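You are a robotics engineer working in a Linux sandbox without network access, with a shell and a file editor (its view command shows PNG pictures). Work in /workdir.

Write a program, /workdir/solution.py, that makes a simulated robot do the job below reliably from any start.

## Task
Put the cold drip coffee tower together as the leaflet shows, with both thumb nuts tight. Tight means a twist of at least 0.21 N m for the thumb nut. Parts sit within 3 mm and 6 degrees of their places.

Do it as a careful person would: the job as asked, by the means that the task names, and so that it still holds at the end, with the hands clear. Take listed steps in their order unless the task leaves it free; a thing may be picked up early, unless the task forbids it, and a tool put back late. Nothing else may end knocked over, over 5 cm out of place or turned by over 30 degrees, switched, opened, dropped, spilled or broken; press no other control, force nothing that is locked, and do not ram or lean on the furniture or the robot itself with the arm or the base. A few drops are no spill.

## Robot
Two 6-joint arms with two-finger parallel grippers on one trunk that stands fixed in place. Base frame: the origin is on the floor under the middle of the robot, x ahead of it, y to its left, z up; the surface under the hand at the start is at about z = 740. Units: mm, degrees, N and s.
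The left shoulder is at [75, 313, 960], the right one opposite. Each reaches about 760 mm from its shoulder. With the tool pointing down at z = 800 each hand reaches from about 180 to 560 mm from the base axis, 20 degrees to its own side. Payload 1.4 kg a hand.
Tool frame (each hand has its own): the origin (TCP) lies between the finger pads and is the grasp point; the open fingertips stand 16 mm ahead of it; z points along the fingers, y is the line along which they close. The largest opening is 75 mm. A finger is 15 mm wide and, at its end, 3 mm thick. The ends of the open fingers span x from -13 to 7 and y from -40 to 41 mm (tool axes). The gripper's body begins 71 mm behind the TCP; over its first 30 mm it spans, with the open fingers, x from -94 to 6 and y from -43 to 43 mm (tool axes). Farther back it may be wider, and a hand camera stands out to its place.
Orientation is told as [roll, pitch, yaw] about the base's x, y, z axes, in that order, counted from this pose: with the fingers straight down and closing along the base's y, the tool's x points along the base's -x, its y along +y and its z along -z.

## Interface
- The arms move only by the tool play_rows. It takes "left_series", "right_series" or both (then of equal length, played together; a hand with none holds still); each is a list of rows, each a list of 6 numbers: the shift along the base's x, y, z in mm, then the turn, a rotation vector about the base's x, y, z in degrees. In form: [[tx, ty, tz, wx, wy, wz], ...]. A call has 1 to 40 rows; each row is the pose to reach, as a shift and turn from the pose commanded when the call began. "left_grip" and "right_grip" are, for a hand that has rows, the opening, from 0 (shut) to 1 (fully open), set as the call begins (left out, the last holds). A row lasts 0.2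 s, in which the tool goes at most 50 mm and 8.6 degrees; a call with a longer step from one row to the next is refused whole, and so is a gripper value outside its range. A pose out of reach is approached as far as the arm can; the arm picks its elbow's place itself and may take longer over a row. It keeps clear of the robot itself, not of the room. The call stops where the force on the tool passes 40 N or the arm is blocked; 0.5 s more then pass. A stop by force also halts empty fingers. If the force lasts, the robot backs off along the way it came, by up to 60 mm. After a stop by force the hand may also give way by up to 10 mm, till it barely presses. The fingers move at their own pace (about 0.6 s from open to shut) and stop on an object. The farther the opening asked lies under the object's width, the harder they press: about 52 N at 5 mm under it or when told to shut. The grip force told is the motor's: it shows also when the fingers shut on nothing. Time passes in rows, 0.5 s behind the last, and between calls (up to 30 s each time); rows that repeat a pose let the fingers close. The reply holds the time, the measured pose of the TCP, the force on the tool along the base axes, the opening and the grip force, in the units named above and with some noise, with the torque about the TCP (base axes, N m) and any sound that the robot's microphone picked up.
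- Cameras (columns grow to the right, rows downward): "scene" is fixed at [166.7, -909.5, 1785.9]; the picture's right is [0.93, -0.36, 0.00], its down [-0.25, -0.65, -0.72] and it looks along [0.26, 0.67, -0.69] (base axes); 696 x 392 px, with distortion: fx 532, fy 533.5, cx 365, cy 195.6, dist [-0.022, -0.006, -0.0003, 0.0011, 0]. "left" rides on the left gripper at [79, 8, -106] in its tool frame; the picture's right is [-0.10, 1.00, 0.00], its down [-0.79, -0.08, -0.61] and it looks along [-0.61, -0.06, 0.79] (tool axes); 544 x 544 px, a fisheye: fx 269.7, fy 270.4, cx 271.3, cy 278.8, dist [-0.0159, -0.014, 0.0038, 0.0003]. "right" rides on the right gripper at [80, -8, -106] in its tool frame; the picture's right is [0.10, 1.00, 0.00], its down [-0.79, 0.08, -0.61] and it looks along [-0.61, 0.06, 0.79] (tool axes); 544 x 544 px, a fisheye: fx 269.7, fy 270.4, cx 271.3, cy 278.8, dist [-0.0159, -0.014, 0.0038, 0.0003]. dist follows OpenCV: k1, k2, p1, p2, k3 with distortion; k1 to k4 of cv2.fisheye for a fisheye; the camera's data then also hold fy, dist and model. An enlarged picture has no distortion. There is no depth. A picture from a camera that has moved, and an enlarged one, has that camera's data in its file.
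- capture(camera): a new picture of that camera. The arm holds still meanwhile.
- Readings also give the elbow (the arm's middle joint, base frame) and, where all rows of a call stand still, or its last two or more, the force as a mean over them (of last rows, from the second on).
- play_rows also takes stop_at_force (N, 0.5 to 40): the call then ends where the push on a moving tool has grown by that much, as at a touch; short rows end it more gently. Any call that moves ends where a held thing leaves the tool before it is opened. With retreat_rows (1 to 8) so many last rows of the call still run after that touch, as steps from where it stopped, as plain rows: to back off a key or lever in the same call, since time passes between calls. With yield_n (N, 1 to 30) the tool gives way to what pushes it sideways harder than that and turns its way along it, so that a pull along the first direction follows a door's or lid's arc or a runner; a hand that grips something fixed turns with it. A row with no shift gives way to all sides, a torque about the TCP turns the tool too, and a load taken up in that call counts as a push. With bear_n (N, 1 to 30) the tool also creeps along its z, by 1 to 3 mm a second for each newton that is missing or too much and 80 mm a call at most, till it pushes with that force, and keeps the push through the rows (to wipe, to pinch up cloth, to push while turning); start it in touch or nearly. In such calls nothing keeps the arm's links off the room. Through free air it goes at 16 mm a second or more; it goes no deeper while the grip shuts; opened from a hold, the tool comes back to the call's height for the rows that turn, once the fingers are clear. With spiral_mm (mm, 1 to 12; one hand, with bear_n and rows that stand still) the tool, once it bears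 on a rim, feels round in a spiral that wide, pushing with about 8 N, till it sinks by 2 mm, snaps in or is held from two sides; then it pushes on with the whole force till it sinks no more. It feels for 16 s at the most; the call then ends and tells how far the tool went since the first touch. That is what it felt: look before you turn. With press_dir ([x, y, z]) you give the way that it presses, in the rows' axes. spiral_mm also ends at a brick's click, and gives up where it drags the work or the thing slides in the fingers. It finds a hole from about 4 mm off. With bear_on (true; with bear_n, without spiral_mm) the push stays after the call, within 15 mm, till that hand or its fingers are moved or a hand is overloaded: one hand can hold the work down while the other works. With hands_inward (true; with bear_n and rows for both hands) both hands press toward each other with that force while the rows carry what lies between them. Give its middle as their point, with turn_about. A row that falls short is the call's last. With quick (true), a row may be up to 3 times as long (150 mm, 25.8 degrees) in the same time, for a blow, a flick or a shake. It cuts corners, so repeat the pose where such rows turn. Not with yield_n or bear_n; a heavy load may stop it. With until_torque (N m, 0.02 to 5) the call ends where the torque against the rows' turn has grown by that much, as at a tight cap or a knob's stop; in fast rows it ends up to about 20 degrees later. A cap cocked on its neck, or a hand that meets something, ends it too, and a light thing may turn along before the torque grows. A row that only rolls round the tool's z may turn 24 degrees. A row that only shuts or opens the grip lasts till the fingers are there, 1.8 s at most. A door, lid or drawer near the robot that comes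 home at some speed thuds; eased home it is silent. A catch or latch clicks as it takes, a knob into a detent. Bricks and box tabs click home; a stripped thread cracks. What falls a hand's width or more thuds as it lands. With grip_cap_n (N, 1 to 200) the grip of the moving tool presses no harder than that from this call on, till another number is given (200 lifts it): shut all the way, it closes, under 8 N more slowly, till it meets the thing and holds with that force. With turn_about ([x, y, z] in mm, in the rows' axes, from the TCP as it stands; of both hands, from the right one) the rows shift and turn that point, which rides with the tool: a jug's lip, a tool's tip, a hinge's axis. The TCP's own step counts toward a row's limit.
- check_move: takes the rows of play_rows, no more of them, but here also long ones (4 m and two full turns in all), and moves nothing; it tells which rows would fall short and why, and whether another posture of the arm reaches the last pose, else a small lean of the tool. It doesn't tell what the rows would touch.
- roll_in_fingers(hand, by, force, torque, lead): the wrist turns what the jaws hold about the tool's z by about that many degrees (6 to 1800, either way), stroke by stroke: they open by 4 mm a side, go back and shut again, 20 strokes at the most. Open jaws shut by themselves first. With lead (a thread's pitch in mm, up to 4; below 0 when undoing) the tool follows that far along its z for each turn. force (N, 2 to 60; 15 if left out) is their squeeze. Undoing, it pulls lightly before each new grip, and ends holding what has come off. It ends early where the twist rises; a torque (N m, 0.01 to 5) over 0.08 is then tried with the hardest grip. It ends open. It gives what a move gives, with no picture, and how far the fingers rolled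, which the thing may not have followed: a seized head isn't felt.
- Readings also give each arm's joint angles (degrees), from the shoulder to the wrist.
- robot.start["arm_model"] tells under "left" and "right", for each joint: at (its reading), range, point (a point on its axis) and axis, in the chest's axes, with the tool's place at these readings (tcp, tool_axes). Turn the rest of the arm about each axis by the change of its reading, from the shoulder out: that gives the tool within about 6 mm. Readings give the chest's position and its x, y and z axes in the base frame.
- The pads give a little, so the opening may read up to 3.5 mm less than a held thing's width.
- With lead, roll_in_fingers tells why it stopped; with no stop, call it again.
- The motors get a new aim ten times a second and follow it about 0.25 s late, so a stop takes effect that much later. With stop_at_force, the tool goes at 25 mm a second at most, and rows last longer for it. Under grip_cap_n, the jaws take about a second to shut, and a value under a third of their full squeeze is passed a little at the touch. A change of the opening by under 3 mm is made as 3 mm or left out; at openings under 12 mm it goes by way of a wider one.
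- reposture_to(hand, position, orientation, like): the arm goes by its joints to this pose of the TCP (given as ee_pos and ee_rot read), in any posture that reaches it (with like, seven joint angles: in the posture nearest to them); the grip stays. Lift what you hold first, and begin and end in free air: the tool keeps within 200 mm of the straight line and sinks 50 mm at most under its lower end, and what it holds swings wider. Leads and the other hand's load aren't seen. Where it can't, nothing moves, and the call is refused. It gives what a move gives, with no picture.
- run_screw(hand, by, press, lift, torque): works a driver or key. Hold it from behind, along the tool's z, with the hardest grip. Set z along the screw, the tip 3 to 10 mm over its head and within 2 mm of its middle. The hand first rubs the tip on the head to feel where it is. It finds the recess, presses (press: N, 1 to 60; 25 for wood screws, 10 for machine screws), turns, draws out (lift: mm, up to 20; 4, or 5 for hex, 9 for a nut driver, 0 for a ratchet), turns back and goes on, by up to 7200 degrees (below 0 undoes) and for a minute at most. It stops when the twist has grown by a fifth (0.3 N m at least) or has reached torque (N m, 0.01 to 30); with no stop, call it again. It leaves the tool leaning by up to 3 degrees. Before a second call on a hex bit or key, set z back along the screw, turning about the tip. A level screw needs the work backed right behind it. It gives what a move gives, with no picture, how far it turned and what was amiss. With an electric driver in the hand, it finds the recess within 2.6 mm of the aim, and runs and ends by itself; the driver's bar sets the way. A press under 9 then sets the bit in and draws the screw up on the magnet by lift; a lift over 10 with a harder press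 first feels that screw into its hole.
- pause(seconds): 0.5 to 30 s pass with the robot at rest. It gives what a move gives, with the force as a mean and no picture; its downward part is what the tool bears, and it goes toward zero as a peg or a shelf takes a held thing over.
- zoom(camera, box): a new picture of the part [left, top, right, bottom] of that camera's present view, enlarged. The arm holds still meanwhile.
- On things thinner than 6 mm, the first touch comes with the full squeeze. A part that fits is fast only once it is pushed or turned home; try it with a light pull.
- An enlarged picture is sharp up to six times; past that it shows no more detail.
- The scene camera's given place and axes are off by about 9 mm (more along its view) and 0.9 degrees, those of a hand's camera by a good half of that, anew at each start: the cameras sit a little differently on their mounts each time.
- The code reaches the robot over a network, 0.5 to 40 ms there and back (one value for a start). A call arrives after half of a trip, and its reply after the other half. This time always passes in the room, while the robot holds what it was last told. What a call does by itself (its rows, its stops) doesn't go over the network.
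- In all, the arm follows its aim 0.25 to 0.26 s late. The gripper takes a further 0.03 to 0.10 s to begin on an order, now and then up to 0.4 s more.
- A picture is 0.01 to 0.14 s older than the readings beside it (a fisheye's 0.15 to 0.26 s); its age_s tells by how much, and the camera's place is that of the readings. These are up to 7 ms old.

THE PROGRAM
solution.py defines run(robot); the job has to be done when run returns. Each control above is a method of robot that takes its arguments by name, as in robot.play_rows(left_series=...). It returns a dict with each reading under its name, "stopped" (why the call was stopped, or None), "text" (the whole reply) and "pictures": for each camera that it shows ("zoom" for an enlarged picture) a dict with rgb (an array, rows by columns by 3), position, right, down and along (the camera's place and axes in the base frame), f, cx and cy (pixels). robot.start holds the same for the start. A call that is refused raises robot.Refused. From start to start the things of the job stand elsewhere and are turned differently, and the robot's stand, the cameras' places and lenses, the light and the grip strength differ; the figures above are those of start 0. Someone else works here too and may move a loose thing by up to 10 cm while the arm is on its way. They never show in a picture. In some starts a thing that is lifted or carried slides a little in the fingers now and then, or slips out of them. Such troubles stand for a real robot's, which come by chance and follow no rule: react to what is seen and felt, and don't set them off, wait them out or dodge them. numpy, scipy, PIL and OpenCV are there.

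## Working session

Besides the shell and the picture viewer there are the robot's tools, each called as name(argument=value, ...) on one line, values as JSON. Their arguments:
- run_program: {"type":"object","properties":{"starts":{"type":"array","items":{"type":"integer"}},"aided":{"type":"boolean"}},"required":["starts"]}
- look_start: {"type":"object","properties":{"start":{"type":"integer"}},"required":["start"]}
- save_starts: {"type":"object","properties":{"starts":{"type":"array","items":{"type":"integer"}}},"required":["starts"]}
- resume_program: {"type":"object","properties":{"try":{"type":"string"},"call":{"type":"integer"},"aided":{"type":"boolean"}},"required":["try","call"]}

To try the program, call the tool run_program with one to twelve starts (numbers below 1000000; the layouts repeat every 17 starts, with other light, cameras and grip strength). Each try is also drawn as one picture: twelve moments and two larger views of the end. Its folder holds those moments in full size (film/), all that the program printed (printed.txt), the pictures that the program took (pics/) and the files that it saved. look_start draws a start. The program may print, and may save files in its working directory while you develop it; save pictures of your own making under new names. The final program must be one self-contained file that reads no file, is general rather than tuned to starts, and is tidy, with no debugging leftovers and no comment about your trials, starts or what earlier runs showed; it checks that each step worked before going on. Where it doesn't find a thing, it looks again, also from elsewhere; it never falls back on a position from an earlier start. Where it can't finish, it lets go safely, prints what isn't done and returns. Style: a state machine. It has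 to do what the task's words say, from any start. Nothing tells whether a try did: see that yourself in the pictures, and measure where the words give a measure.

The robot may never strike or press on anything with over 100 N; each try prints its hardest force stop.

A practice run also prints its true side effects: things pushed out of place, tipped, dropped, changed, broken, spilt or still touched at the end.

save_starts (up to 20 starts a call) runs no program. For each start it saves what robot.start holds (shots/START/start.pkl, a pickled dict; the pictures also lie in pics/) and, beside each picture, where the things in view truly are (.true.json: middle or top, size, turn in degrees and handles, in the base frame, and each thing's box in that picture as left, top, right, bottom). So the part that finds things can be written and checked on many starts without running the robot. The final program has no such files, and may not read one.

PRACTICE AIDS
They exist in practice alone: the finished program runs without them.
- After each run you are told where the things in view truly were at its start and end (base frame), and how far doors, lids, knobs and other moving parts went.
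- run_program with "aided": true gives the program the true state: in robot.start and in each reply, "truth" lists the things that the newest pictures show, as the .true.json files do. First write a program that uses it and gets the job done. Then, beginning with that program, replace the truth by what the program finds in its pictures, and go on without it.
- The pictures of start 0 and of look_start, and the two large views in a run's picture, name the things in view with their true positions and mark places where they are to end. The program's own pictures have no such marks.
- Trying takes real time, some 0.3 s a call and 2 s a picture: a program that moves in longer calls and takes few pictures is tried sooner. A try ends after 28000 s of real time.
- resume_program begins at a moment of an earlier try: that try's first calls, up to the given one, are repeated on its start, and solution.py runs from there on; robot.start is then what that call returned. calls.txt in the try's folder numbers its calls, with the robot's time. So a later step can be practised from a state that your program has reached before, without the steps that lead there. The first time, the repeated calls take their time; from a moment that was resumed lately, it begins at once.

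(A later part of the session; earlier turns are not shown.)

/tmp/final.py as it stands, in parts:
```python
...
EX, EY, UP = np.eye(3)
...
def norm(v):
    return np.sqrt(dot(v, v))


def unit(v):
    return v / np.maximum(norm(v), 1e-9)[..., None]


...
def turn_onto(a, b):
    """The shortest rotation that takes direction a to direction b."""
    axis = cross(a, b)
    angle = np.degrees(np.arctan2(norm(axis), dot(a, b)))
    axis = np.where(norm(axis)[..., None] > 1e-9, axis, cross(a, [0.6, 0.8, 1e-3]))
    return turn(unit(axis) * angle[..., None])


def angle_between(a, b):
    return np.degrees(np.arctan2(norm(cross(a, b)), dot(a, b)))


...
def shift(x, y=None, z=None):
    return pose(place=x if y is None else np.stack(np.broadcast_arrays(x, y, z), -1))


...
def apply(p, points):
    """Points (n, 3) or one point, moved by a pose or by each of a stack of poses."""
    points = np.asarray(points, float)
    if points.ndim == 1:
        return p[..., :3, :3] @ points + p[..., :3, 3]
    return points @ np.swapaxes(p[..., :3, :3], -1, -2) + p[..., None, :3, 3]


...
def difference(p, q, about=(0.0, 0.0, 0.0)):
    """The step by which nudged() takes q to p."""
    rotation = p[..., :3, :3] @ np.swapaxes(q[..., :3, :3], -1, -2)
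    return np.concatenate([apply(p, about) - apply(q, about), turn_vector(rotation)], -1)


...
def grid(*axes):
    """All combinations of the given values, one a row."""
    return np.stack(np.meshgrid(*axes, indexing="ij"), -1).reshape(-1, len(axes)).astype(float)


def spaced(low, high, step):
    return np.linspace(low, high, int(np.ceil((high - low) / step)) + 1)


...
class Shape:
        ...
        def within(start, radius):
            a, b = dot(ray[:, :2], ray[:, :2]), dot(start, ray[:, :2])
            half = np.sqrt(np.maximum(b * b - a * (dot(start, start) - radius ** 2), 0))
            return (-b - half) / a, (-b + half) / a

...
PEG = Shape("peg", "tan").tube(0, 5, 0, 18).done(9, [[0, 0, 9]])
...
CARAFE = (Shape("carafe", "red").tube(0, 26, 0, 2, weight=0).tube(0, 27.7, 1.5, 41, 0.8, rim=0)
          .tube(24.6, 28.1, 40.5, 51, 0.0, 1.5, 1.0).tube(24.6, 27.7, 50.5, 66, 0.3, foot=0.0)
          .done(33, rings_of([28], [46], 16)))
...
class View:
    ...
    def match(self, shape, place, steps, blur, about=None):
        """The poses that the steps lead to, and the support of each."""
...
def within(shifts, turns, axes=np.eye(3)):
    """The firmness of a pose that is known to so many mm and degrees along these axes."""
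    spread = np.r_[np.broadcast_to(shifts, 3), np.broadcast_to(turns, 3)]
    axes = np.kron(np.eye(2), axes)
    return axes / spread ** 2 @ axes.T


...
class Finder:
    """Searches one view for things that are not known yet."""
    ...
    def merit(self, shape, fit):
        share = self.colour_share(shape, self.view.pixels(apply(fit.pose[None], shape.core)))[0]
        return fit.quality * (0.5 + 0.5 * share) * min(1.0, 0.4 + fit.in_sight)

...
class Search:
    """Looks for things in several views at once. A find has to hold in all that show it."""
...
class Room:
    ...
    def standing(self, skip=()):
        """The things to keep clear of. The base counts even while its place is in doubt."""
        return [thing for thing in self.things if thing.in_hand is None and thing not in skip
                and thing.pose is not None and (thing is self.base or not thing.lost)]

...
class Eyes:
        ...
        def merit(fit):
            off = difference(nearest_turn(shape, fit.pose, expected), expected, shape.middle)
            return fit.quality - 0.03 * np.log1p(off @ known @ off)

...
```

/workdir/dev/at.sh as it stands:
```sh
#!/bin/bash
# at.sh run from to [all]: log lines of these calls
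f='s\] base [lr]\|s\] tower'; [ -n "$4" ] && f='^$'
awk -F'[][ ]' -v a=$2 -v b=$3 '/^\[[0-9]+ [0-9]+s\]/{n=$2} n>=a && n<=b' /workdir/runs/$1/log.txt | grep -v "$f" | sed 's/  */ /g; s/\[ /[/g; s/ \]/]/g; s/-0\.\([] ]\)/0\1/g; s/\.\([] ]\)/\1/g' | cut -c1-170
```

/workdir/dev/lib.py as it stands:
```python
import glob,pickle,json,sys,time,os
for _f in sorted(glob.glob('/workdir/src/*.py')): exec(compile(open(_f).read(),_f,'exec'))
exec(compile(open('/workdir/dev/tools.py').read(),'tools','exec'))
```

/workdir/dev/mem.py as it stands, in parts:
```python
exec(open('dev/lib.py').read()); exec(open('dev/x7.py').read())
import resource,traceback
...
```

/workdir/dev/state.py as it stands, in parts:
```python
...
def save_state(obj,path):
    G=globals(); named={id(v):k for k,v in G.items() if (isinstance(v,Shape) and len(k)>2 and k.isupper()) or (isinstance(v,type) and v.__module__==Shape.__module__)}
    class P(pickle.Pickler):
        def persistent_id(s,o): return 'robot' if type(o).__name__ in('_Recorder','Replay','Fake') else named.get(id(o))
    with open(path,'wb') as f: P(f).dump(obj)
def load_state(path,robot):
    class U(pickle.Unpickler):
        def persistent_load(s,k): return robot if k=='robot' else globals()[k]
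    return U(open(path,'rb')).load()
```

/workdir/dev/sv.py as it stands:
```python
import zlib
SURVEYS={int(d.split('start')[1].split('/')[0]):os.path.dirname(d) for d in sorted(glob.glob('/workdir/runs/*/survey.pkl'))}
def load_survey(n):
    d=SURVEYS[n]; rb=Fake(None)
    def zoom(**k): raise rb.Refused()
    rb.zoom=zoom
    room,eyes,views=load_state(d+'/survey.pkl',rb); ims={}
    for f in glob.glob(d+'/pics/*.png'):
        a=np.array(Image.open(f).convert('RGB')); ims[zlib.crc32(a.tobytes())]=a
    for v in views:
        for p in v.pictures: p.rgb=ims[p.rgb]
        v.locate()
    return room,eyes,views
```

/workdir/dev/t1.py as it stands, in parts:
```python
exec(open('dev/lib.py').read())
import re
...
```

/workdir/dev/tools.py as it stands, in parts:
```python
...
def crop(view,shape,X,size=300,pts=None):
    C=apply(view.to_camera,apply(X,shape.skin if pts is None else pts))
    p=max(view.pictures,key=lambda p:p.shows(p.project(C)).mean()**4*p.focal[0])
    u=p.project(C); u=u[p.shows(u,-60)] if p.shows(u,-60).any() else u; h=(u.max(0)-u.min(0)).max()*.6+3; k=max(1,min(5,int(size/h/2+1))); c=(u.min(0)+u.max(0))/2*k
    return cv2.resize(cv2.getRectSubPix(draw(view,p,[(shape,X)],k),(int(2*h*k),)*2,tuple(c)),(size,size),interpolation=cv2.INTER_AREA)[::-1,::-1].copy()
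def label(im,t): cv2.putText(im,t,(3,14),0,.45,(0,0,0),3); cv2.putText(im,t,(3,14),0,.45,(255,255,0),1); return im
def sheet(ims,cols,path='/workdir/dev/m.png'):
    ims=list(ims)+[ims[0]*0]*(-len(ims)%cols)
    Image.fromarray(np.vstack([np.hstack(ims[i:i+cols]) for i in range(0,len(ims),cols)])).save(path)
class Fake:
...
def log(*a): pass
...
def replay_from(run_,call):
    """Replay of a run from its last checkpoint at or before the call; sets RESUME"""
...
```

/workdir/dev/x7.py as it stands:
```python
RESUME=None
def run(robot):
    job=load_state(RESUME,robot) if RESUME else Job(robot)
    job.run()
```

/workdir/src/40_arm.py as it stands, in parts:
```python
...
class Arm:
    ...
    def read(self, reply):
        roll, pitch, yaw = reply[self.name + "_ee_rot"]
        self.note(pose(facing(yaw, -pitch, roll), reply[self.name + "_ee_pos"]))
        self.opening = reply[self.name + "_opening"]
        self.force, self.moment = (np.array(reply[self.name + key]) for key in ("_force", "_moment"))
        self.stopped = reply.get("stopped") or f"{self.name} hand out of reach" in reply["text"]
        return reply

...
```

```bash
cd /workdir && export OMP_NUM_THREADS=1 OPENBLAS_NUM_THREADS=1; bash dev/at.sh 040_start50 823 872 all | cut -c1-160; cat > dev/se.py <<'E'
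# se.py run call [size]: replays the search that begins at this call, shows views and judged candidates
exec(open('dev/lib.py').read()); exec(open('dev/x7.py').read())
rp=replay_from(sys.argv[1],int(sys.argv[2])); size=int((sys.argv+[260])[3]); ims=[]
_j=Search.judged; _s=Eyes.search; _c=Finder.candidates; J=[]
def judged(self,shape,place):
    m,p=_j(self,shape,place); J.append((m,shape,p,place)); return m,p
def cand(self,shape,near):
    r=_c(self,shape,near); print('cand',shape.name,self.view.eye,[(round(m,2),apply(p,shape.middle).round().tolist()) for m,p in r][:4]); return r
def search(self,views,near=None):
    print('near',near); lost=[t for t in self.room.things if t.lost]; _s(self,views,near)
    for m,S,p,p0 in sorted(J,key=first)[::-1][:8]: print(S.name,round(m,2),apply(p,S.middle),round(angle_between(p[:3,2],UP)),'from',apply(p0,S.middle),round(angle_between(p0[:3,2],UP)))
    print('result',[(t.shape.name,t.middle,round(t.tilt)) for t in lost if not t.lost])
    for v in views[:4]:
        ims.append(cv2.resize(v.whole.rgb[::-1,::-1],(size,size),interpolation=cv2.INTER_AREA))
        best=sorted(J,key=first)[::-1][:3]
        ims.extend([label(crop(v,S,p,size),f'{m:.2f}') for m,S,p,_ in best]+[ims[0]*0]*(3-len(best)))
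    raise EOFError
Search.judged=judged; Eyes.search=search; Finder.candidates=cand
try: run(rp)
except EOFError as e: pass
sheet(ims,4)
E
python3 dev/se.py 040_start50 850 380
```

```text
[823 791s] -- CHOOSE
[823 791s] -- FIND_BASE
[831 798s] search base left 0.42
[834 804s] search base left 0.16
[837 809s] search base left 0.41
[840 815s] search base left 0.05
[845 822s] search base right 0.47
[848 822s] base right 0.5 0.86 [310.4 36.8 119.2] [1.1 -0.3 -2.9 0.5 0.1 0.1]
[850 828s] -- CHOOSE
[850 828s] -- SEARCH
[872 836s] -- CHOOSE
[872 836s] -- SEARCH
[872 836s] -- SURVEY
near (array([373.19, 325.94, 760.  ]), 180)
cand shelf [ 190.29  408.33 1018.4 ] []
cand shelf [397.73   0.72 941.65] []
cand shelf [179.15 484.98 969.9 ] []
result []
```

View /workdir/dev/m.png

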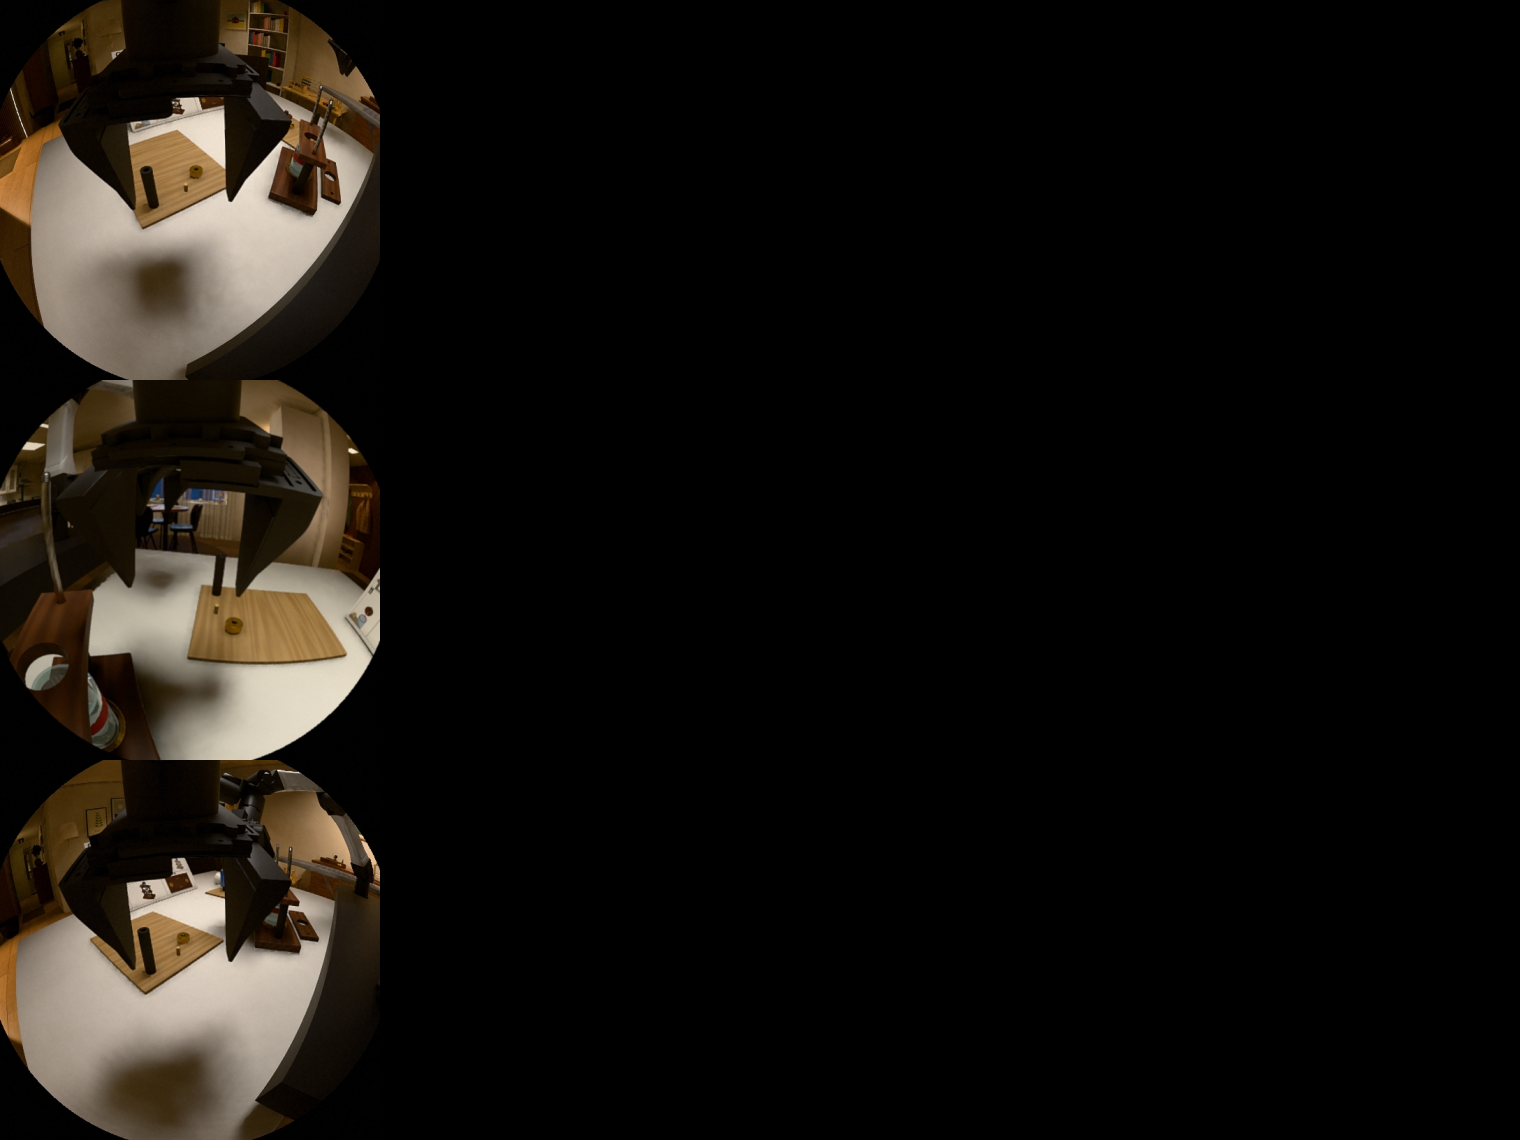

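```bash
cd /workdir && export OMP_NUM_THREADS=1 OPENBLAS_NUM_THREADS=1; sed -i 's/for v in views\[:4\]:/for v in views[::max(1,len(views)\/\/4)][:4]:/' dev/se.py; python3 dev/se.py 040_start50 872 300
```

```text
near None
cand shelf [ 361.17  494.19 1076.75] [(np.float64(0.51), [778.0, -41.0, 769.0]), (np.float64(0.56), [779.0, -53.0, 769.0]), (np.float64(0.73), [785.0, -100.0, 764.0]), (np.float64(0.35), [362.0, -266.0, 748.0])]
cand shelf [ 257.19  331.89 1095.97] [(np.float64(0.46), [783.0, -105.0, 769.0]), (np.float64(0.63), [784.0, -93.0, 768.0]), (np.float64(0.65), [788.0, -87.0, 765.0]), (np.float64(0.31), [330.0, -85.0, 746.0])]
cand shelf [ 250.94 -147.09 1086.96] [(np.float64(0.7), [800.0, -625.0, 768.0]), (np.float64(0.71), [785.0, -612.0, 768.0]), (np.float64(0.73), [789.0, -615.0, 767.0]), (np.float64(0.48), [796.0, -7.0, 768.0])]
cand shelf [ 379.39 -148.48 1077.89] [(np.float64(0.61), [742.0, -637.0, 768.0]), (np.float64(0.62), [744.0, -636.0, 769.0]), (np.float64(0.63), [748.0, -636.0, 769.0]), (np.float64(0.4), [782.0, -26.0, 775.0])]
cand shelf [ 381.1  -493.96 1072.07] [(np.float64(0.56), [635.0, -703.0, 776.0]), (np.float64(0.57), [637.0, -702.0, 774.0]), (np.float64(0.58), [642.0, -645.0, 766.0]), (np.float64(0.42), [533.0, 573.0, 749.0])]
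cand shelf [ 270.29 -344.34 1087.31] [(np.float64(0.53), [682.0, -748.0, 768.0]), (np.float64(0.54), [813.0, -707.0, 769.0]), (np.float64(0.54), [805.0, -702.0, 769.0]), (np.float64(0.59), [784.0, 21.0, 746.0])]
shelf 0.44 [789.53 -15.76 760.15] 110 from [780.19 -22.03 767.86] 117
shelf 0.39 [774.3  -18.99 775.32] 117 from [793.43 -13.9  766.33] 116
shelf 0.28 [361.2   79.71 770.31] 92 from [361.83  80.52 768.96] 92
shelf 0.25 [788.33 -82.88 765.2 ] 116 from [788.   -86.64 765.28] 120
shelf 0.21 [341.24 118.58 766.67] 96 from [340.91 117.08 768.24] 96
shelf 0.18 [ 748.48 -638.36  767.82] 116 from [ 748.13 -636.49  768.7 ] 115
shelf 0.17 [ 786.26 -613.17  767.27] 90 from [ 784.94 -612.1   768.03] 90
shelf 0.16 [ 786.32 -613.22  767.29] 90 from [ 788.59 -615.23  767.14] 90
result [('shelf', array([789.53, -15.76, 799.35]), 70)]
```

View /workdir/dev/m.png

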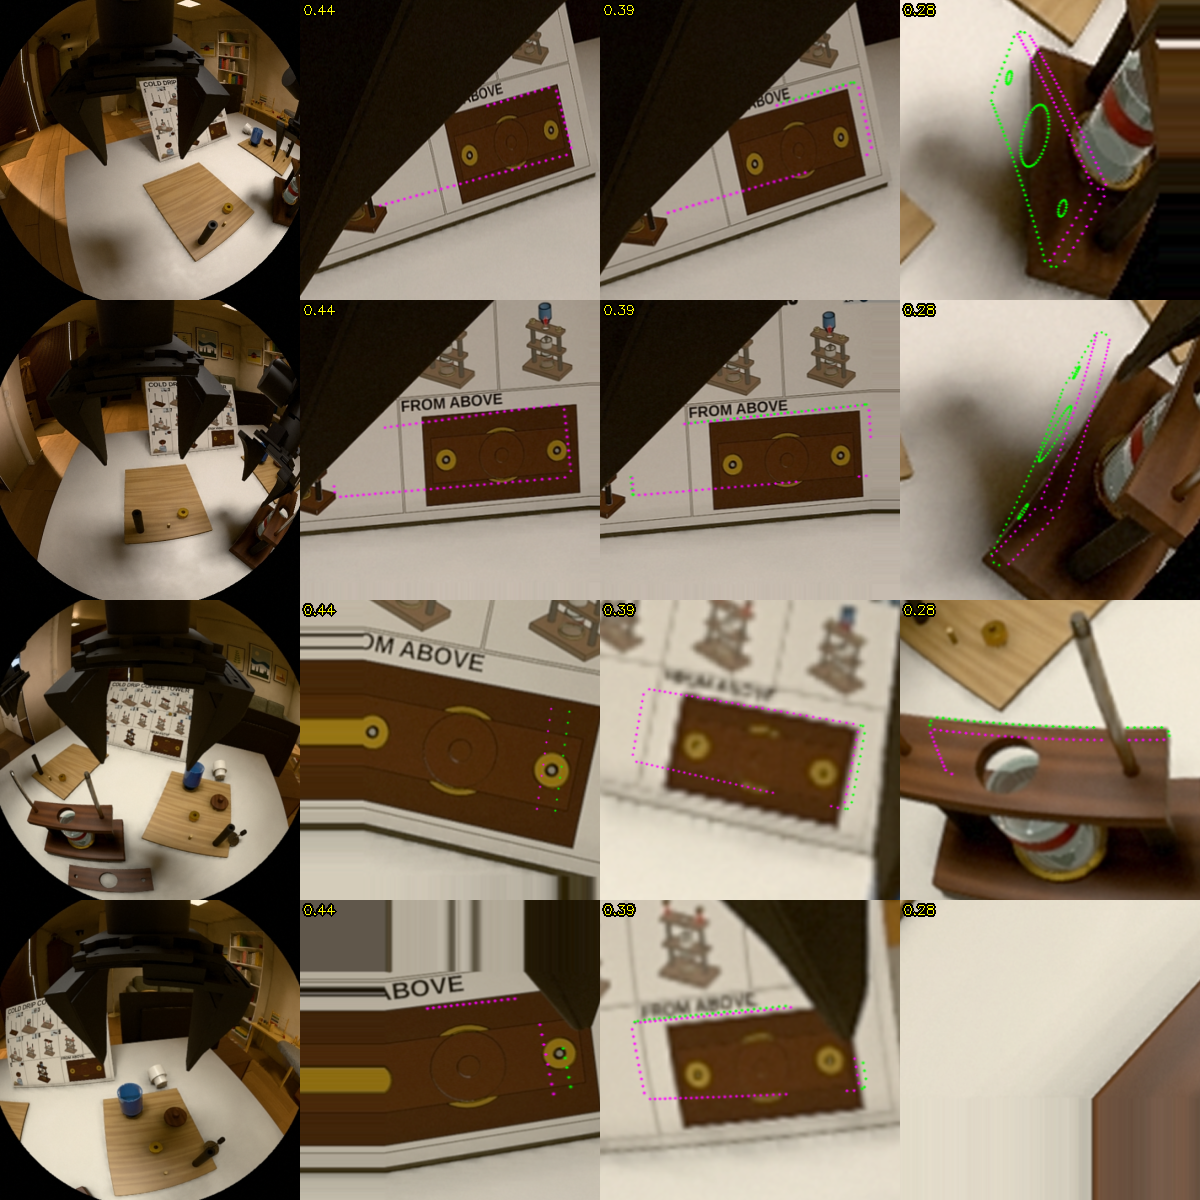

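```bash
cd /workdir && export OMP_NUM_THREADS=1 OPENBLAS_NUM_THREADS=1; for s in carafe tank shelf sleeve lid 'thumb nut' sieve 'filter cup'; do echo -n "$s: "; cat runs/03[3-9]_*/log.txt runs/040_*/log.txt | grep "found $s" | sed "s/.*found $s //" | awk '{print $1}' | sort -n | awk '{a[NR]=$1} END{for(i=1;i<=8;i++)printf "%s ",a[i]; print "... median",a[int(NR/2)],"max",a[NR],"n",NR}'; done; python3 dev/se.py 040_start50 221 300
```

```text
carafe: 0.37 0.42 0.42 0.42 0.42 0.42 0.45 0.46 ... median 0.52 max 0.58 n 34
tank: 0.53 0.55 0.56 0.57 0.57 0.57 0.58 0.58 ... median 0.61 max 0.73 n 31
shelf: 0.44 0.53 0.74 0.74 0.75 0.75 0.75 0.76 ... median 0.81 max 0.87 n 129
sleeve: 0.52 0.61 0.65 0.66 0.67 0.67 0.68 0.68 ... median 0.75 max 0.84 n 119
lid: 0.53 0.54 0.56 0.58 0.58 0.59 0.59 0.61 ... median 0.67 max 0.76 n 29
thumb nut: 0.55 0.56 0.56 0.58 0.58 0.58 0.58 0.59 ... median 0.66 max 0.81 n 62
sieve: 0.5 0.6 0.63 0.64 0.64 0.64 0.66 0.67 ... median 0.73 max 0.78 n 29
filter cup: 0.36 0.41 0.46 0.47 0.51 0.54 0.55 0.56 ... median 0.6 max 0.68 n 35
near (array([ 484.06, -121.33,  760.  ]), 180)
cand carafe [ 305.95 -195.42 1007.84] [(np.float64(0.44), [442.0, -133.0, 773.0]), (np.float64(0.44), [453.0, -125.0, 773.0]), (np.float64(0.51), [454.0, -132.0, 773.0])]
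cand carafe [389.76 208.24 942.27] [(np.float64(0.45), [441.0, -150.0, 783.0]), (np.float64(0.6), [438.0, -132.0, 786.0]), (np.float64(0.62), [438.0, -132.0, 786.0])]
cand carafe [ 364.06 -275.57 1015.15] [(np.float64(0.37), [438.0, -141.0, 795.0]), (np.float64(0.48), [443.0, -127.0, 776.0]), (np.float64(0.49), [438.0, -141.0, 784.0])]
carafe 0.37 [ 437.58 -138.33  792.91] 140 from [ 438.17 -140.56  794.95] 142
carafe 0.35 [ 441.3  -133.68  770.57] 1 from [ 442.01 -133.49  773.04] 1
carafe 0.34 [ 451.1  -125.45  772.9 ] 140 from [ 452.8  -125.44  772.56] 141
carafe 0.33 [ 439.17 -138.84  783.23] 0 from [ 438.26 -131.92  786.44] 0
carafe 0.3 [ 439.91 -132.    784.62] 141 from [ 442.66 -126.51  775.99] 141
carafe 0.26 [ 439.09 -138.49  783.37] 1 from [ 438.13 -141.28  783.87] 1
carafe 0.23 [ 438.33 -141.58  786.24] 176 from [ 440.97 -149.95  783.33] 176
carafe 0.22 [ 446.31 -135.18  785.59] 142 from [ 454.23 -131.82  773.49] 142
result [('carafe', array([ 437.58, -138.33,  792.91]), 140)]
```

View /workdir/dev/m.png

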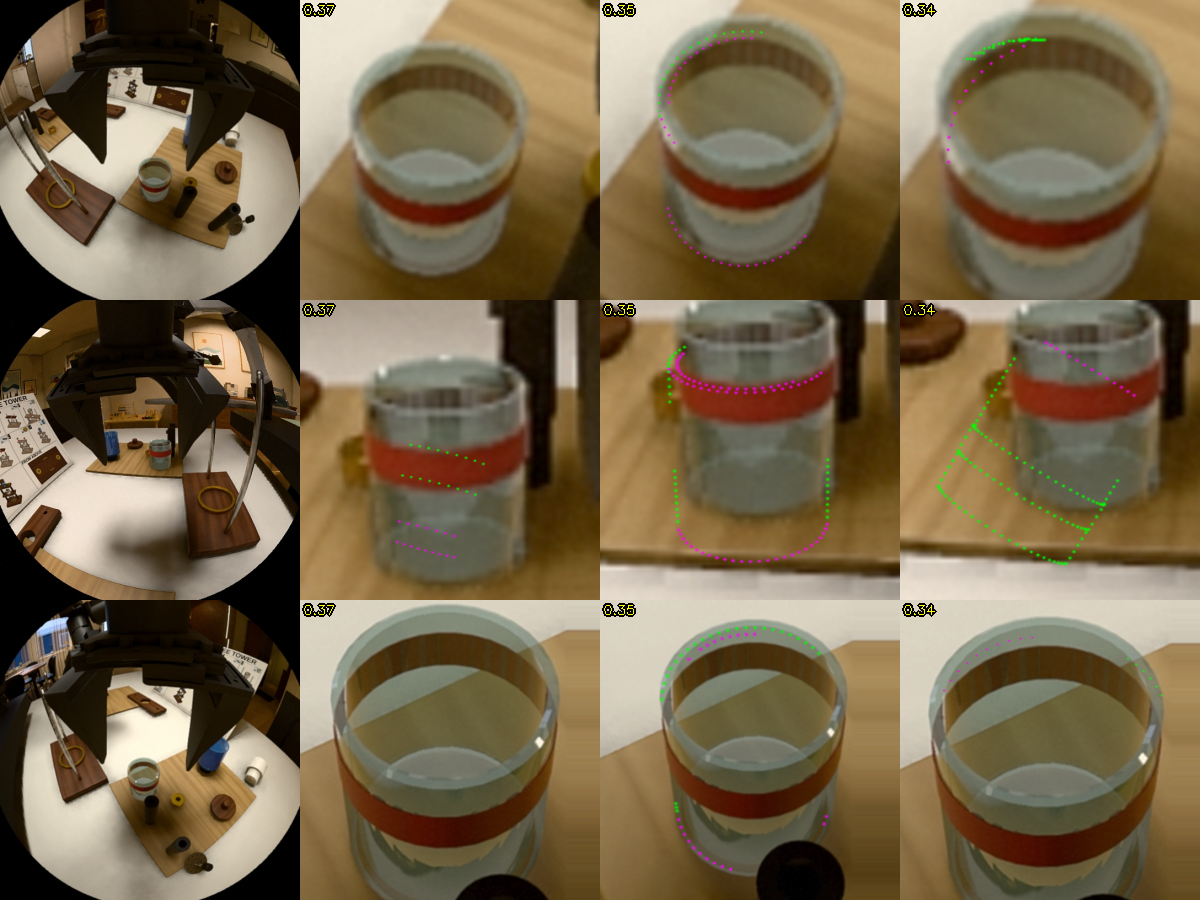

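```bash
cd /workdir && export OMP_NUM_THREADS=1 OPENBLAS_NUM_THREADS=1; sed -n '120,260p' src/30_camera*; grep -n -A8 '^CARAFE\|^CUP\|^TANK' src/20_shapes*; sed -n '/^class Shape/,/def outline/p' src/20_shapes* | head -90
```

```text
        self.pictures = sorted(enlarged, key=lambda picture: -picture.focal[0]) + [self.whole]

    def behind(self, points, shape, place, grown=1.0):
        """Which points a thing hides."""
        sight, to_thing = points - self.eye, apply(place, shape.middle) - self.eye
        past = to_thing @ to_thing - (shape.radius + 4) ** 2
        hidden = (sight @ to_thing) ** 2 > past * dot(sight, sight)
        if hidden.any():
            own = inverse(place)
            hidden[hidden] = shape.hides(apply(own, points[hidden]), apply(own, self.eye), grown)
        return hidden

    def open_to(self, points, things=None):
        """Which points are in the picture and hidden neither by the hand nor by other things."""
        free = self.whole.shows(self.pixels(points))
        for hand in ((self.tool, self.opening), self.other_hand):
            free[free] = ~hand_hides(points[free], self.eye, *hand)
        for shape, place in self.in_front if things is None else things:
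            free &= ~self.behind(points, shape, place)
        return free

    def outline(self, shape, place):
        """The shape's edges in sight, in the base frame, and the share of them that this is."""
        points, along, outward, weight = shape.outline(apply(inverse(place), self.eye))
        points, back = apply(place, points), place[:3, :3].T
        keep = np.ones(len(points), bool) if shape.name == "fingers" else self.open_to(points)
        return (Outline(points[keep], along[keep] @ back, outward[keep] @ back, weight[keep]),
                weight[keep].sum() / max(weight.sum(), 1e-6))

    def support(self, outline, motions, blur, offsets=0.0):
        """How well the whole picture's edges suit an outline, after each motion or offset."""
        some = np.linspace(0, len(outline.points) - 1, min(len(outline.points), 110)).astype(int)
        points, along, _, weight = (column[some] for column in outline)
        pixels = self.whole.project(apply(motions, points))
        x, y = unit(self.whole.project(apply(motions, points + along * 0.1)) - pixels).T
        doubled = np.stack([y * y - x * x, -2 * x * y]).T * weight[:, None] / weight.sum()
        return np.einsum("...ij,...ij", sample(self.whole.slopes(blur), pixels + offsets), doubled)

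    def match(self, shape, place, steps, blur, about=None):
        """The poses that the steps lead to, and the support of each."""
        places = nudged(place, steps, shape.middle if about is None else about)
        outline, _ = self.outline(shape, place)
        if len(outline.points) < 8:
            return places, np.zeros(len(places))
        motions = np.array_split(self.to_camera @ places @ inverse(place), len(places) // 4000 + 1)
        return places, np.concatenate([self.support(outline, some, blur) for some in motions])

    def measure(self, outline, reach):
        """edges_near for each point of an outline, from the sharpest picture that shows it."""
        points = apply(self.to_camera, outline.points)
        along, outward = (v @ self.camera[:3, :3] for v in (outline.along, outline.outward))
        places, strength = np.zeros((2, len(points), 3))
        pixel, left = np.ones(len(points)), np.ones(len(points), bool)
        for picture in self.pictures:
            if not left.any():
                break
            i = np.flatnonzero(left & picture.shows(picture.project(points), 4))
            if len(i):
                left[i] = False
                places[i], strength[i], pixel[i] = picture.edges_near(points[i], along[i],
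                                                                      outward[i], reach)
        return places, strength, pixel

    def fit(self, shape, place, reaches, expected=None, known=None):
        """Draws the shape onto the edges nearby, searching less far each round.

        expected and known, a matrix from within(), tell where it is thought to be beforehand.
        """
        known = within(30, 30) if known is None else known
        for reach in reaches:
            outline, in_sight = self.outline(shape, place)
            if len(outline.points) < 12:
                return Fit(place, 0.0, in_sight, 0 * known)
            places, strength, pixel = self.measure(outline, reach)
            lever = outline.points - apply(place, shape.middle)
            effect = np.hstack([outline.outward, np.radians(cross(lever, outline.outward))])
            noise = np.hypot(0.35 * pixel, 0.12)[:, None]
            trust = strength / (strength + 0.12) * np.sqrt(
                strength / np.maximum(strength.max(1, keepdims=True), 1e-6))
            wanted = difference(place if expected is None else expected, place, shape.middle)
            step = np.zeros(6)
            for share in (0.6, 0.45, 0.3, 0.22, 0.15, 0.15):
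                width = np.maximum(np.maximum(reach, 2.5 * pixel[:, None]) * share, 1.3 * noise)
                miss = places - (effect @ step)[:, None]
                pull = trust / (1 + (miss / width) ** 2 / 2) ** 2
                chosen = np.arange(len(miss)), pull.argmax(1)
                weight = pull[chosen] * outline.weight / noise[:, 0] ** 2
                firmness = (effect.T * weight) @ effect
                step += np.linalg.solve(firmness + known + 0.01 * np.eye(6),
                                        effect.T @ (weight * miss[chosen]) + known @ (wanted - step))
            place = nudged(place, step, shape.middle)
        found = (strength / (strength + 0.06) * np.exp(-(miss / noise) ** 2 / 8)).max(1)
        return Fit(place, found @ outline.weight / outline.weight.sum(), in_sight, firmness)


def within(shifts, turns, axes=np.eye(3)):
    """The firmness of a pose that is known to so many mm and degrees along these axes."""
    spread = np.r_[np.broadcast_to(shifts, 3), np.broadcast_to(turns, 3)]
    axes = np.kron(np.eye(2), axes)
    return axes / spread ** 2 @ axes.T


def scatter(fit, floor):
    """The covariance of a fit, which is no firmer than floor."""
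    return 4 * np.linalg.inv(fit.firmness + 1e-3 * np.eye(6)) + np.linalg.inv(floor)


def trust(shape, view, fit):
    """The firmness of a fit, which is surest across the line of sight."""
    sight, axis = apply(fit.pose, shape.middle) - view.eye, fit.pose[:3, 2]
    floor = within([0.15, 0.15, 0.015 * norm(sight)], [0.5, 0.5, 0.2], turn_onto(UP, unit(sight)))
    if shape.round:
        aside = unit(cross(axis, sight))
        floor[3:, 3:] = within(1, [2, 0.3, 1], np.stack([aside, cross(axis, aside), axis], 1))[3:, 3:]
        fit = fit._replace(firmness=fit.firmness + np.outer(*[np.r_[0, 0, 0, axis]] * 2))
    return np.linalg.inv(scatter(fit, floor))


def fused(shape, views, fits):
    """One pose from the fits in several views."""
    best = max(fits, key=lambda fit: fit.quality)
    firmness, pull = 1e-6 * np.eye(6), np.zeros(6)
    for view, fit in zip(views, fits):
        weight = trust(shape, view, fit) * (fit.quality / max(best.quality, 0.01)) ** 6
        firmness += weight
        pull += weight @ difference(nearest_turn(shape, fit.pose, best.pose), best.pose, shape.middle)
    return best._replace(pose=nudged(best.pose, np.linalg.solve(firmness, pull), shape.middle))
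191:CARAFE = (Shape("carafe", "red").tube(0, 26, 0, 2, weight=0).tube(0, 27.7, 1.5, 41, 0.8, rim=0)
192-          .tube(24.6, 28.1, 40.5, 51, 0.0, 1.5, 1.0).tube(24.6, 27.7, 50.5, 66, 0.3, foot=0.0)
193-          .done(33, rings_of([28], [46], 16)))
194:CUP = beaker_shape("filter cup", "cream", 26, 56)
195:TANK = beaker_shape("tank", "blue", 28, 82)
196-SIEVE = (Shape("sieve", "black").tube(0, 22.2, 0, 3.5, 0.3).tube(0, 2.5, 3, 33, 0.0, 1.0, 0.0, step=2)
197-         .tube(0, 7, 32.5, 48, 2.0, 2.0, 1.0, step=1.5).done(20, rings_of([3.5], [38, 44], 4)))
198-LID = (Shape("lid", "walnut").tube(0, 24.3, 0, 5.5, 0.5, 0.5).tube(0, 28.8, 5, 13.5, 2.0, foot=1.0)
199-       .tube(0, 9, 13, 30.2, 5.0, 0.7, 0.0, step=1.5).done(13, rings_of([12, 22], [10], 8)))
200-PARTS = [CARAFE, TANK, SHELF, SHELF, SLEEVE, SLEEVE, SLEEVE, SLEEVE, LID, NUT, NUT, SIEVE, CUP]
201-
202-
203-# The hand, as convex pieces in the tool's axes.
class Shape:
    """The edges that a camera may see on a thing, and the tubes and boxes that it fills."""

    def __init__(self, name, colour):
        self.name, self.colour = name, colour
        self.edges, self.tubes, self.boxes, self.skin = [], [], [], []

    def edge(self, points, along, face, other_face, rounding, weight, crease):
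        """Points where two faces meet. crease is their weight when both faces are in sight."""
        inward = (face + other_face) / (1 + dot(face, other_face))[..., None]
        columns = np.broadcast_arrays(points - rounding * inward, along, face, other_face,
                                      np.array([rounding, weight, crease], float))
        self.edges.append(np.hstack(columns))
        return self

    def line(self, start, end, face, other_face, rounding=0.0, weight=1.0, crease=1.0, step=5.0):
        start, end = np.array(start, float), np.array(end, float)
        count = max(2, int(norm(end - start) / step))
        points = start + np.outer((np.arange(count) + 0.5) / count, end - start)
        return self.edge(points, unit(end - start), face, other_face, rounding, weight, crease)

    def ring(self, radius, z, slopes, rounding=0.0, weight=1.0, crease=0.5, x=0.0):
        """A round edge. slopes tell where its faces look: 0 outward, 90 up, 180 inward."""
        out = circle(int(np.clip(radius * 2.4, 16, 56)))
        faces = [out * np.cos(a) + UP * np.sin(a) for a in np.radians(slopes)]
        return self.edge(out * radius + [x, 0, z], cross(UP, out), *faces, rounding, weight,
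                         crease)

    def tube(self, bore, radius, low, high, rounding=0.5, weight=1.0, foot=0.5, rim=1.0, x=0.0,
             step=2.5):
        """foot and rim tell how plainly its lower and its upper edge show."""
        self.tubes.append((x, bore, radius, low, high))
        self.ring(radius, high, (0, 90), rounding, weight * rim, weight * rim * 0.4, x)
        self.ring(radius, low, (-90, 0), rounding, weight * foot, weight * foot * 0.4, x)
        if bore:
            self.ring(bore, high, (90, 180), rounding / 2, weight * 0.6, weight * 0.4, x)
            self.ring(bore, low, (180, 270), rounding / 2, weight * 0.3, weight * 0.2, x)
        for way in (UP, -UP):
            self.line([x, 0, low + rounding + 0.5], [x, 0, high - rounding - 0.5], 0 * UP, 0 * UP,
                      radius, weight, 0.0, step)
            self.edges[-1][:, 3:6] = way
        around = circle(max(4, int(radius)))
        self.skin += [around * radius + [x, 0, z] for z in spaced(low, high, 7)]
        self.skin += [circle(int(r) + 1) * r + [x, 0, z] for z in (low, high)
                      for r in np.arange(bore, radius - 5, 8)]
        return self

    def box(self, length, width, high, rounding, foot, crease):
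        size = np.array([length / 2, width / 2, high])
        self.boxes.append((size * [-1, -1, 0], size))
        corners = size * [[1, 1, 1], [-1, 1, 1], [-1, -1, 1], [1, -1, 1]]
        faces = [EY, -EX, -EY, EX]
        step = max(5.0, length / 40)
        for i, (a, b) in enumerate(zip(corners, np.roll(corners, -1, 0))):
            inset, down = unit(b - a) * 2, UP * high
            self.line(a + inset, b - inset, faces[i], UP, rounding, 1.0, crease, step)
            self.line(a + inset - down, b - inset - down, faces[i], -UP, rounding, foot,
                      foot * crease, step)
            self.line(b - down + 2 * UP, b - 2 * UP, faces[i], faces[i - 3], rounding, 1, crease, 3)
        inner = grid(*(spaced(low, top, 9) for low, top in zip(*self.boxes[-1])))
        self.skin.append(inner[np.any((np.abs(inner) > size - 0.1), 1)])
        return self

    def done(self, middle, core):
        """core: points that show the thing's colour from whichever side it is seen."""
        self.edges, self.skin = np.vstack(self.edges), np.vstack(self.skin)
        self.middle, self.core = UP * middle, np.array(core, float)
        self.radius = norm(self.skin - self.middle).max()
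        self.height = self.skin[:, 2].max()
        self.round = not self.boxes
        return self

    def joined(self, other, offset):
        """This shape with another one fixed on it."""
        shape = copy(self)
        shape.edges = np.vstack([self.edges, other.edges + np.r_[offset, np.zeros(12)]])
        shape.skin = np.vstack([self.skin, other.skin + offset])
        shape.boxes = self.boxes + [(low + offset, high + offset) for low, high in other.boxes]
        shape.tubes = self.tubes + [tuple(np.add(tube, [offset[0], 0, 0, offset[2], offset[2]]))
                                    for tube in other.tubes]
        return shape

    def distance(self, points):
        """How far points lie outside the thing."""
        gaps = [np.max(np.maximum(low - points, points - high), -1) for low, high in self.boxes]
        for x, bore, radius, low, high in self.tubes:
            off, z = np.hypot(points[..., 0] - x, points[..., 1]), points[..., 2]
            side = np.maximum(off - radius, bore - off) if bore else off - radius
            gaps.append(np.maximum(side, np.maximum(low - z, z - high)))
        return np.min(gaps, 0)
```

```bash
cd /workdir && export OMP_NUM_THREADS=1 OPENBLAS_NUM_THREADS=1; df -h /workdir | tail -1; cat dev/ts.py; cat > dev/ds.py <<'E'
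# ds.py run...: dumps every search of these runs (job state + views) to data/se_RUN_CALL.pkl
exec(open('dev/lib.py').read()); exec(open('dev/x7.py').read()); import re
os.makedirs('data',exist_ok=True)
for r in sys.argv[1:]:
    calls=sorted({int(m) for m in re.findall(r'\[(\d+) \d+s\] -- SEARCH',open(f'runs/{r}/log.txt').read())})
    for c in calls:
        rp=replay_from(r,c)
        def search(self,views,near=None):
            save_state((self,views,near),f'data/se_{r}_{c}.pkl'); print(r,c,[t.shape.name for t in self.room.things if t.lost],len(views)); raise EOFError
        Eyes.search=search
        try: run(rp)
        except EOFError: pass
        except Exception as e: print(r,c,'diverged',repr(e)[:60])
E
python3 dev/ds.py $(cd runs; ls -d 040_* 039_* 037_*)
```

```text
/dev/vda        252G  9.1G   73G  12% /
# ts.py starts...: survey finder against the truth; pictures of the failures in dev/m<first>.png
exec(open('dev/lib.py').read()); exec(open('dev/sv.py').read())
ORDER=[(CARAFE,1),(TANK,1),(SHELF,2),(SLEEVE,4),(LID,1),(NUT,2),(SIEVE,1),(CUP,1)]; ONLY=os.environ.get('ONLY'); ims=[]
for n in map(int,sys.argv[1:]):
    t0=time.time(); room,eyes,views=load_survey(n); views=[v for i,v in enumerate(views) if i%4]
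    T=truth_of(n); tb=[t for t in T if t['name']=='dripper base'][0]; cb=np.r_[tb['centre'][:2],740]
    G=shift(eyes.base.pose[:3,3])@spin(wrapped(heading(eyes.base.pose[:3,0])-tb['yaw'],180))@shift(-cb)
    known=[(BASE,eyes.base.pose)]; cache=f'/tmp/known{n}.pkl'
    if ONLY: room.boards,old=load_state(cache,None); known+=[k for k in old if k[0].name.split()[-1] not in ONLY]
    else: room.boards=[p for m,p in Search(views,room.floor,known).find(BOARD,2)]
    se=Search(views,room.floor,known); out=f'{n} b{len(room.boards)}'; allf=[]
    for S,c in ORDER:
        if ONLY and S.name.split()[-1] not in ONLY: continue
        r=se.find(S,c); ts=[t for t in T if NAMES.get(t['name']) is S]; out+=f' |{S.name.split()[-1][:4]}'+' MISS'*(c-len(r))
        for m,p in r:
            mid=apply(p,UP*S.height/2); t=min(ts,key=lambda t:norm(apply(G,t['centre'])-mid)); e=norm(apply(G,t['centre'])-mid); ti=angle_between(p[:3,2],UP); dt=abs((min(ti,180-ti) if S in(SLEEVE,SHELF) else ti)-t.get('tilt',0))
            bad=e>9 or dt>7; out+=f' {m*100:.0f}'+(f'(!{e:.0f}mm,{ti:.0f}/{t.get("tilt",0)})' if bad else '')
            if not bad: allf.append((S,p))
            if bad:
                for v in sorted(views,key=lambda v:norm(v.eye-mid))[:2]: v.in_front=[]; ims.append(label(crop(v,S,p,160),f'{n} {S.name} {m:.2f}'))
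    if not ONLY: save_state((room.boards,allf),cache)
    print(out,f'{time.time()-t0:.0f}s',flush=True)
if ims: sheet(ims[:32],8,f'/workdir/dev/m{sys.argv[1]}.png')
037_start0 342 ['sleeve'] 3
037_start0 812 ['shelf'] 3
037_start0 844 ['shelf'] 3
037_start13 1422 ['tank'] 3
037_start2 520 ['filter cup'] 3
037_start2 542 ['filter cup'] 3
037_start5 331 ['sleeve'] 3
037_start8 96 ['filter cup'] 3
037_start8 277 ['carafe'] 3
037_start8 396 diverged AssertionError((407, 'capture', 'pause'))
037_start8 652 ['shelf'] 3
037_start8 788 ['filter cup'] 3
037_start8 810 ['filter cup'] 3
037_start8 836 diverged AssertionError((846, 'capture', 'pause'))
037_start8 862 ['filter cup'] 3
037_start8 883 diverged AssertionError((886, 'play_rows', 'pause'))
037_start8 1270 ['shelf'] 3
039_start36 901 ['shelf'] 3
039_start36 933 ['shelf'] 3
039_start36 965 ['shelf'] 3
039_start36 996 ['shelf'] 3
039_start36 1034 ['shelf'] 3
039_start36 1073 ['shelf'] 3
039_start36 1106 ['shelf'] 3
039_start41 893 ['shelf'] 3
039_start41 925 ['shelf'] 3
039_start42 471 ['shelf'] 3
039_start42 504 ['shelf'] 3
039_start43 520 ['shelf'] 3
039_start43 558 ['shelf'] 3
039_start43 590 ['shelf'] 3
039_start43 623 ['shelf'] 3
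039_start43 656 ['shelf'] 3
039_start43 1393 ['thumb nut'] 3
039_start43 1416 ['thumb nut'] 7
039_start46 954 ['shelf'] 3
039_start46 987 ['shelf'] 3
039_start46 1020 ['shelf'] 3
039_start46 1050 ['shelf'] 3
039_start46 1083 ['shelf'] 3
039_start46 1476 ['thumb nut'] 3
040_start35 852 ['shelf'] 3
040_start48 833 ['shelf'] 3
040_start50 221 ['carafe'] 3
040_start50 274 ['carafe'] 3
040_start50 322 ['carafe'] 3
040_start50 698 ['shelf'] 3
040_start50 730 ['shelf'] 3
040_start50 769 ['shelf'] 3
040_start50 850 ['shelf'] 3
040_start50 872 ['shelf'] 6
040_start59 1144 ['shelf'] 3
```

```bash
cd /workdir && export OMP_NUM_THREADS=1 OPENBLAS_NUM_THREADS=1; cat > /tmp/b.py <<'E'
exec(open('dev/lib.py').read())
eyes,views,near=load_state('data/se_040_start50_221.pkl',Fake({}))
room=eyes.room; known=[(t.shape,t.pose) for t in room.standing() if t.shape is not PEG]
se=Search(views,room.surface,known); ims=[]
for f in se.finders: f.view.in_front=f.known
for P in [shift(439,-138,750)]:
  for f in se.finders:
    v=f.view; shape=CARAFE; place=P; lean=900/shape.radius**1.3
    across = turn_onto(UP, unit(place[:3, 3] - v.eye)).T
    steps = grid(*[spaced(-8, 8, 2)] * 2, [0]) @ across
    places, support = v.match(shape, place, np.hstack([steps, 0 * steps]), 1.0)
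    start = places[(support - norm(steps) / 400).argmax()]
    fit=v.fit(shape, start, (4, 3), place, within(6, lean)); f2=v.fit(shape,fit.pose,(3,2,1.3),fit.pose,within(2.5,lean/3))
    print(fit.quality,f2.quality,f.merit(shape,f2),f2.in_sight,difference(f2.pose,P,shape.middle),norm(v.eye-P[:3,3]))
    ims.append(crop(v,shape,f2.pose,400))
  print(se.judged(shape,P)[0])
sheet(ims,3)
E
python3 /tmp/b.py
```

```text
0.36700986763152177 0.43072335828772024 0.21536167914386012 1.0 [ 0.99  3.13 -8.74  2.3  -4.89 -6.53] 295.76931891656557
0.6240810686203095 0.6147695950905873 0.6147695950905873 1.0 [-0.68  6.64  3.85  0.07  0.02 -0.4 ] 399.0908189632228
0.4266663726965391 0.45666623926300404 0.22833311963150202 0.9305586467838861 [-0.66 -2.48 -6.63  4.61 -1.49 -3.71] 307.97260556454984
0.2601969427583052
```

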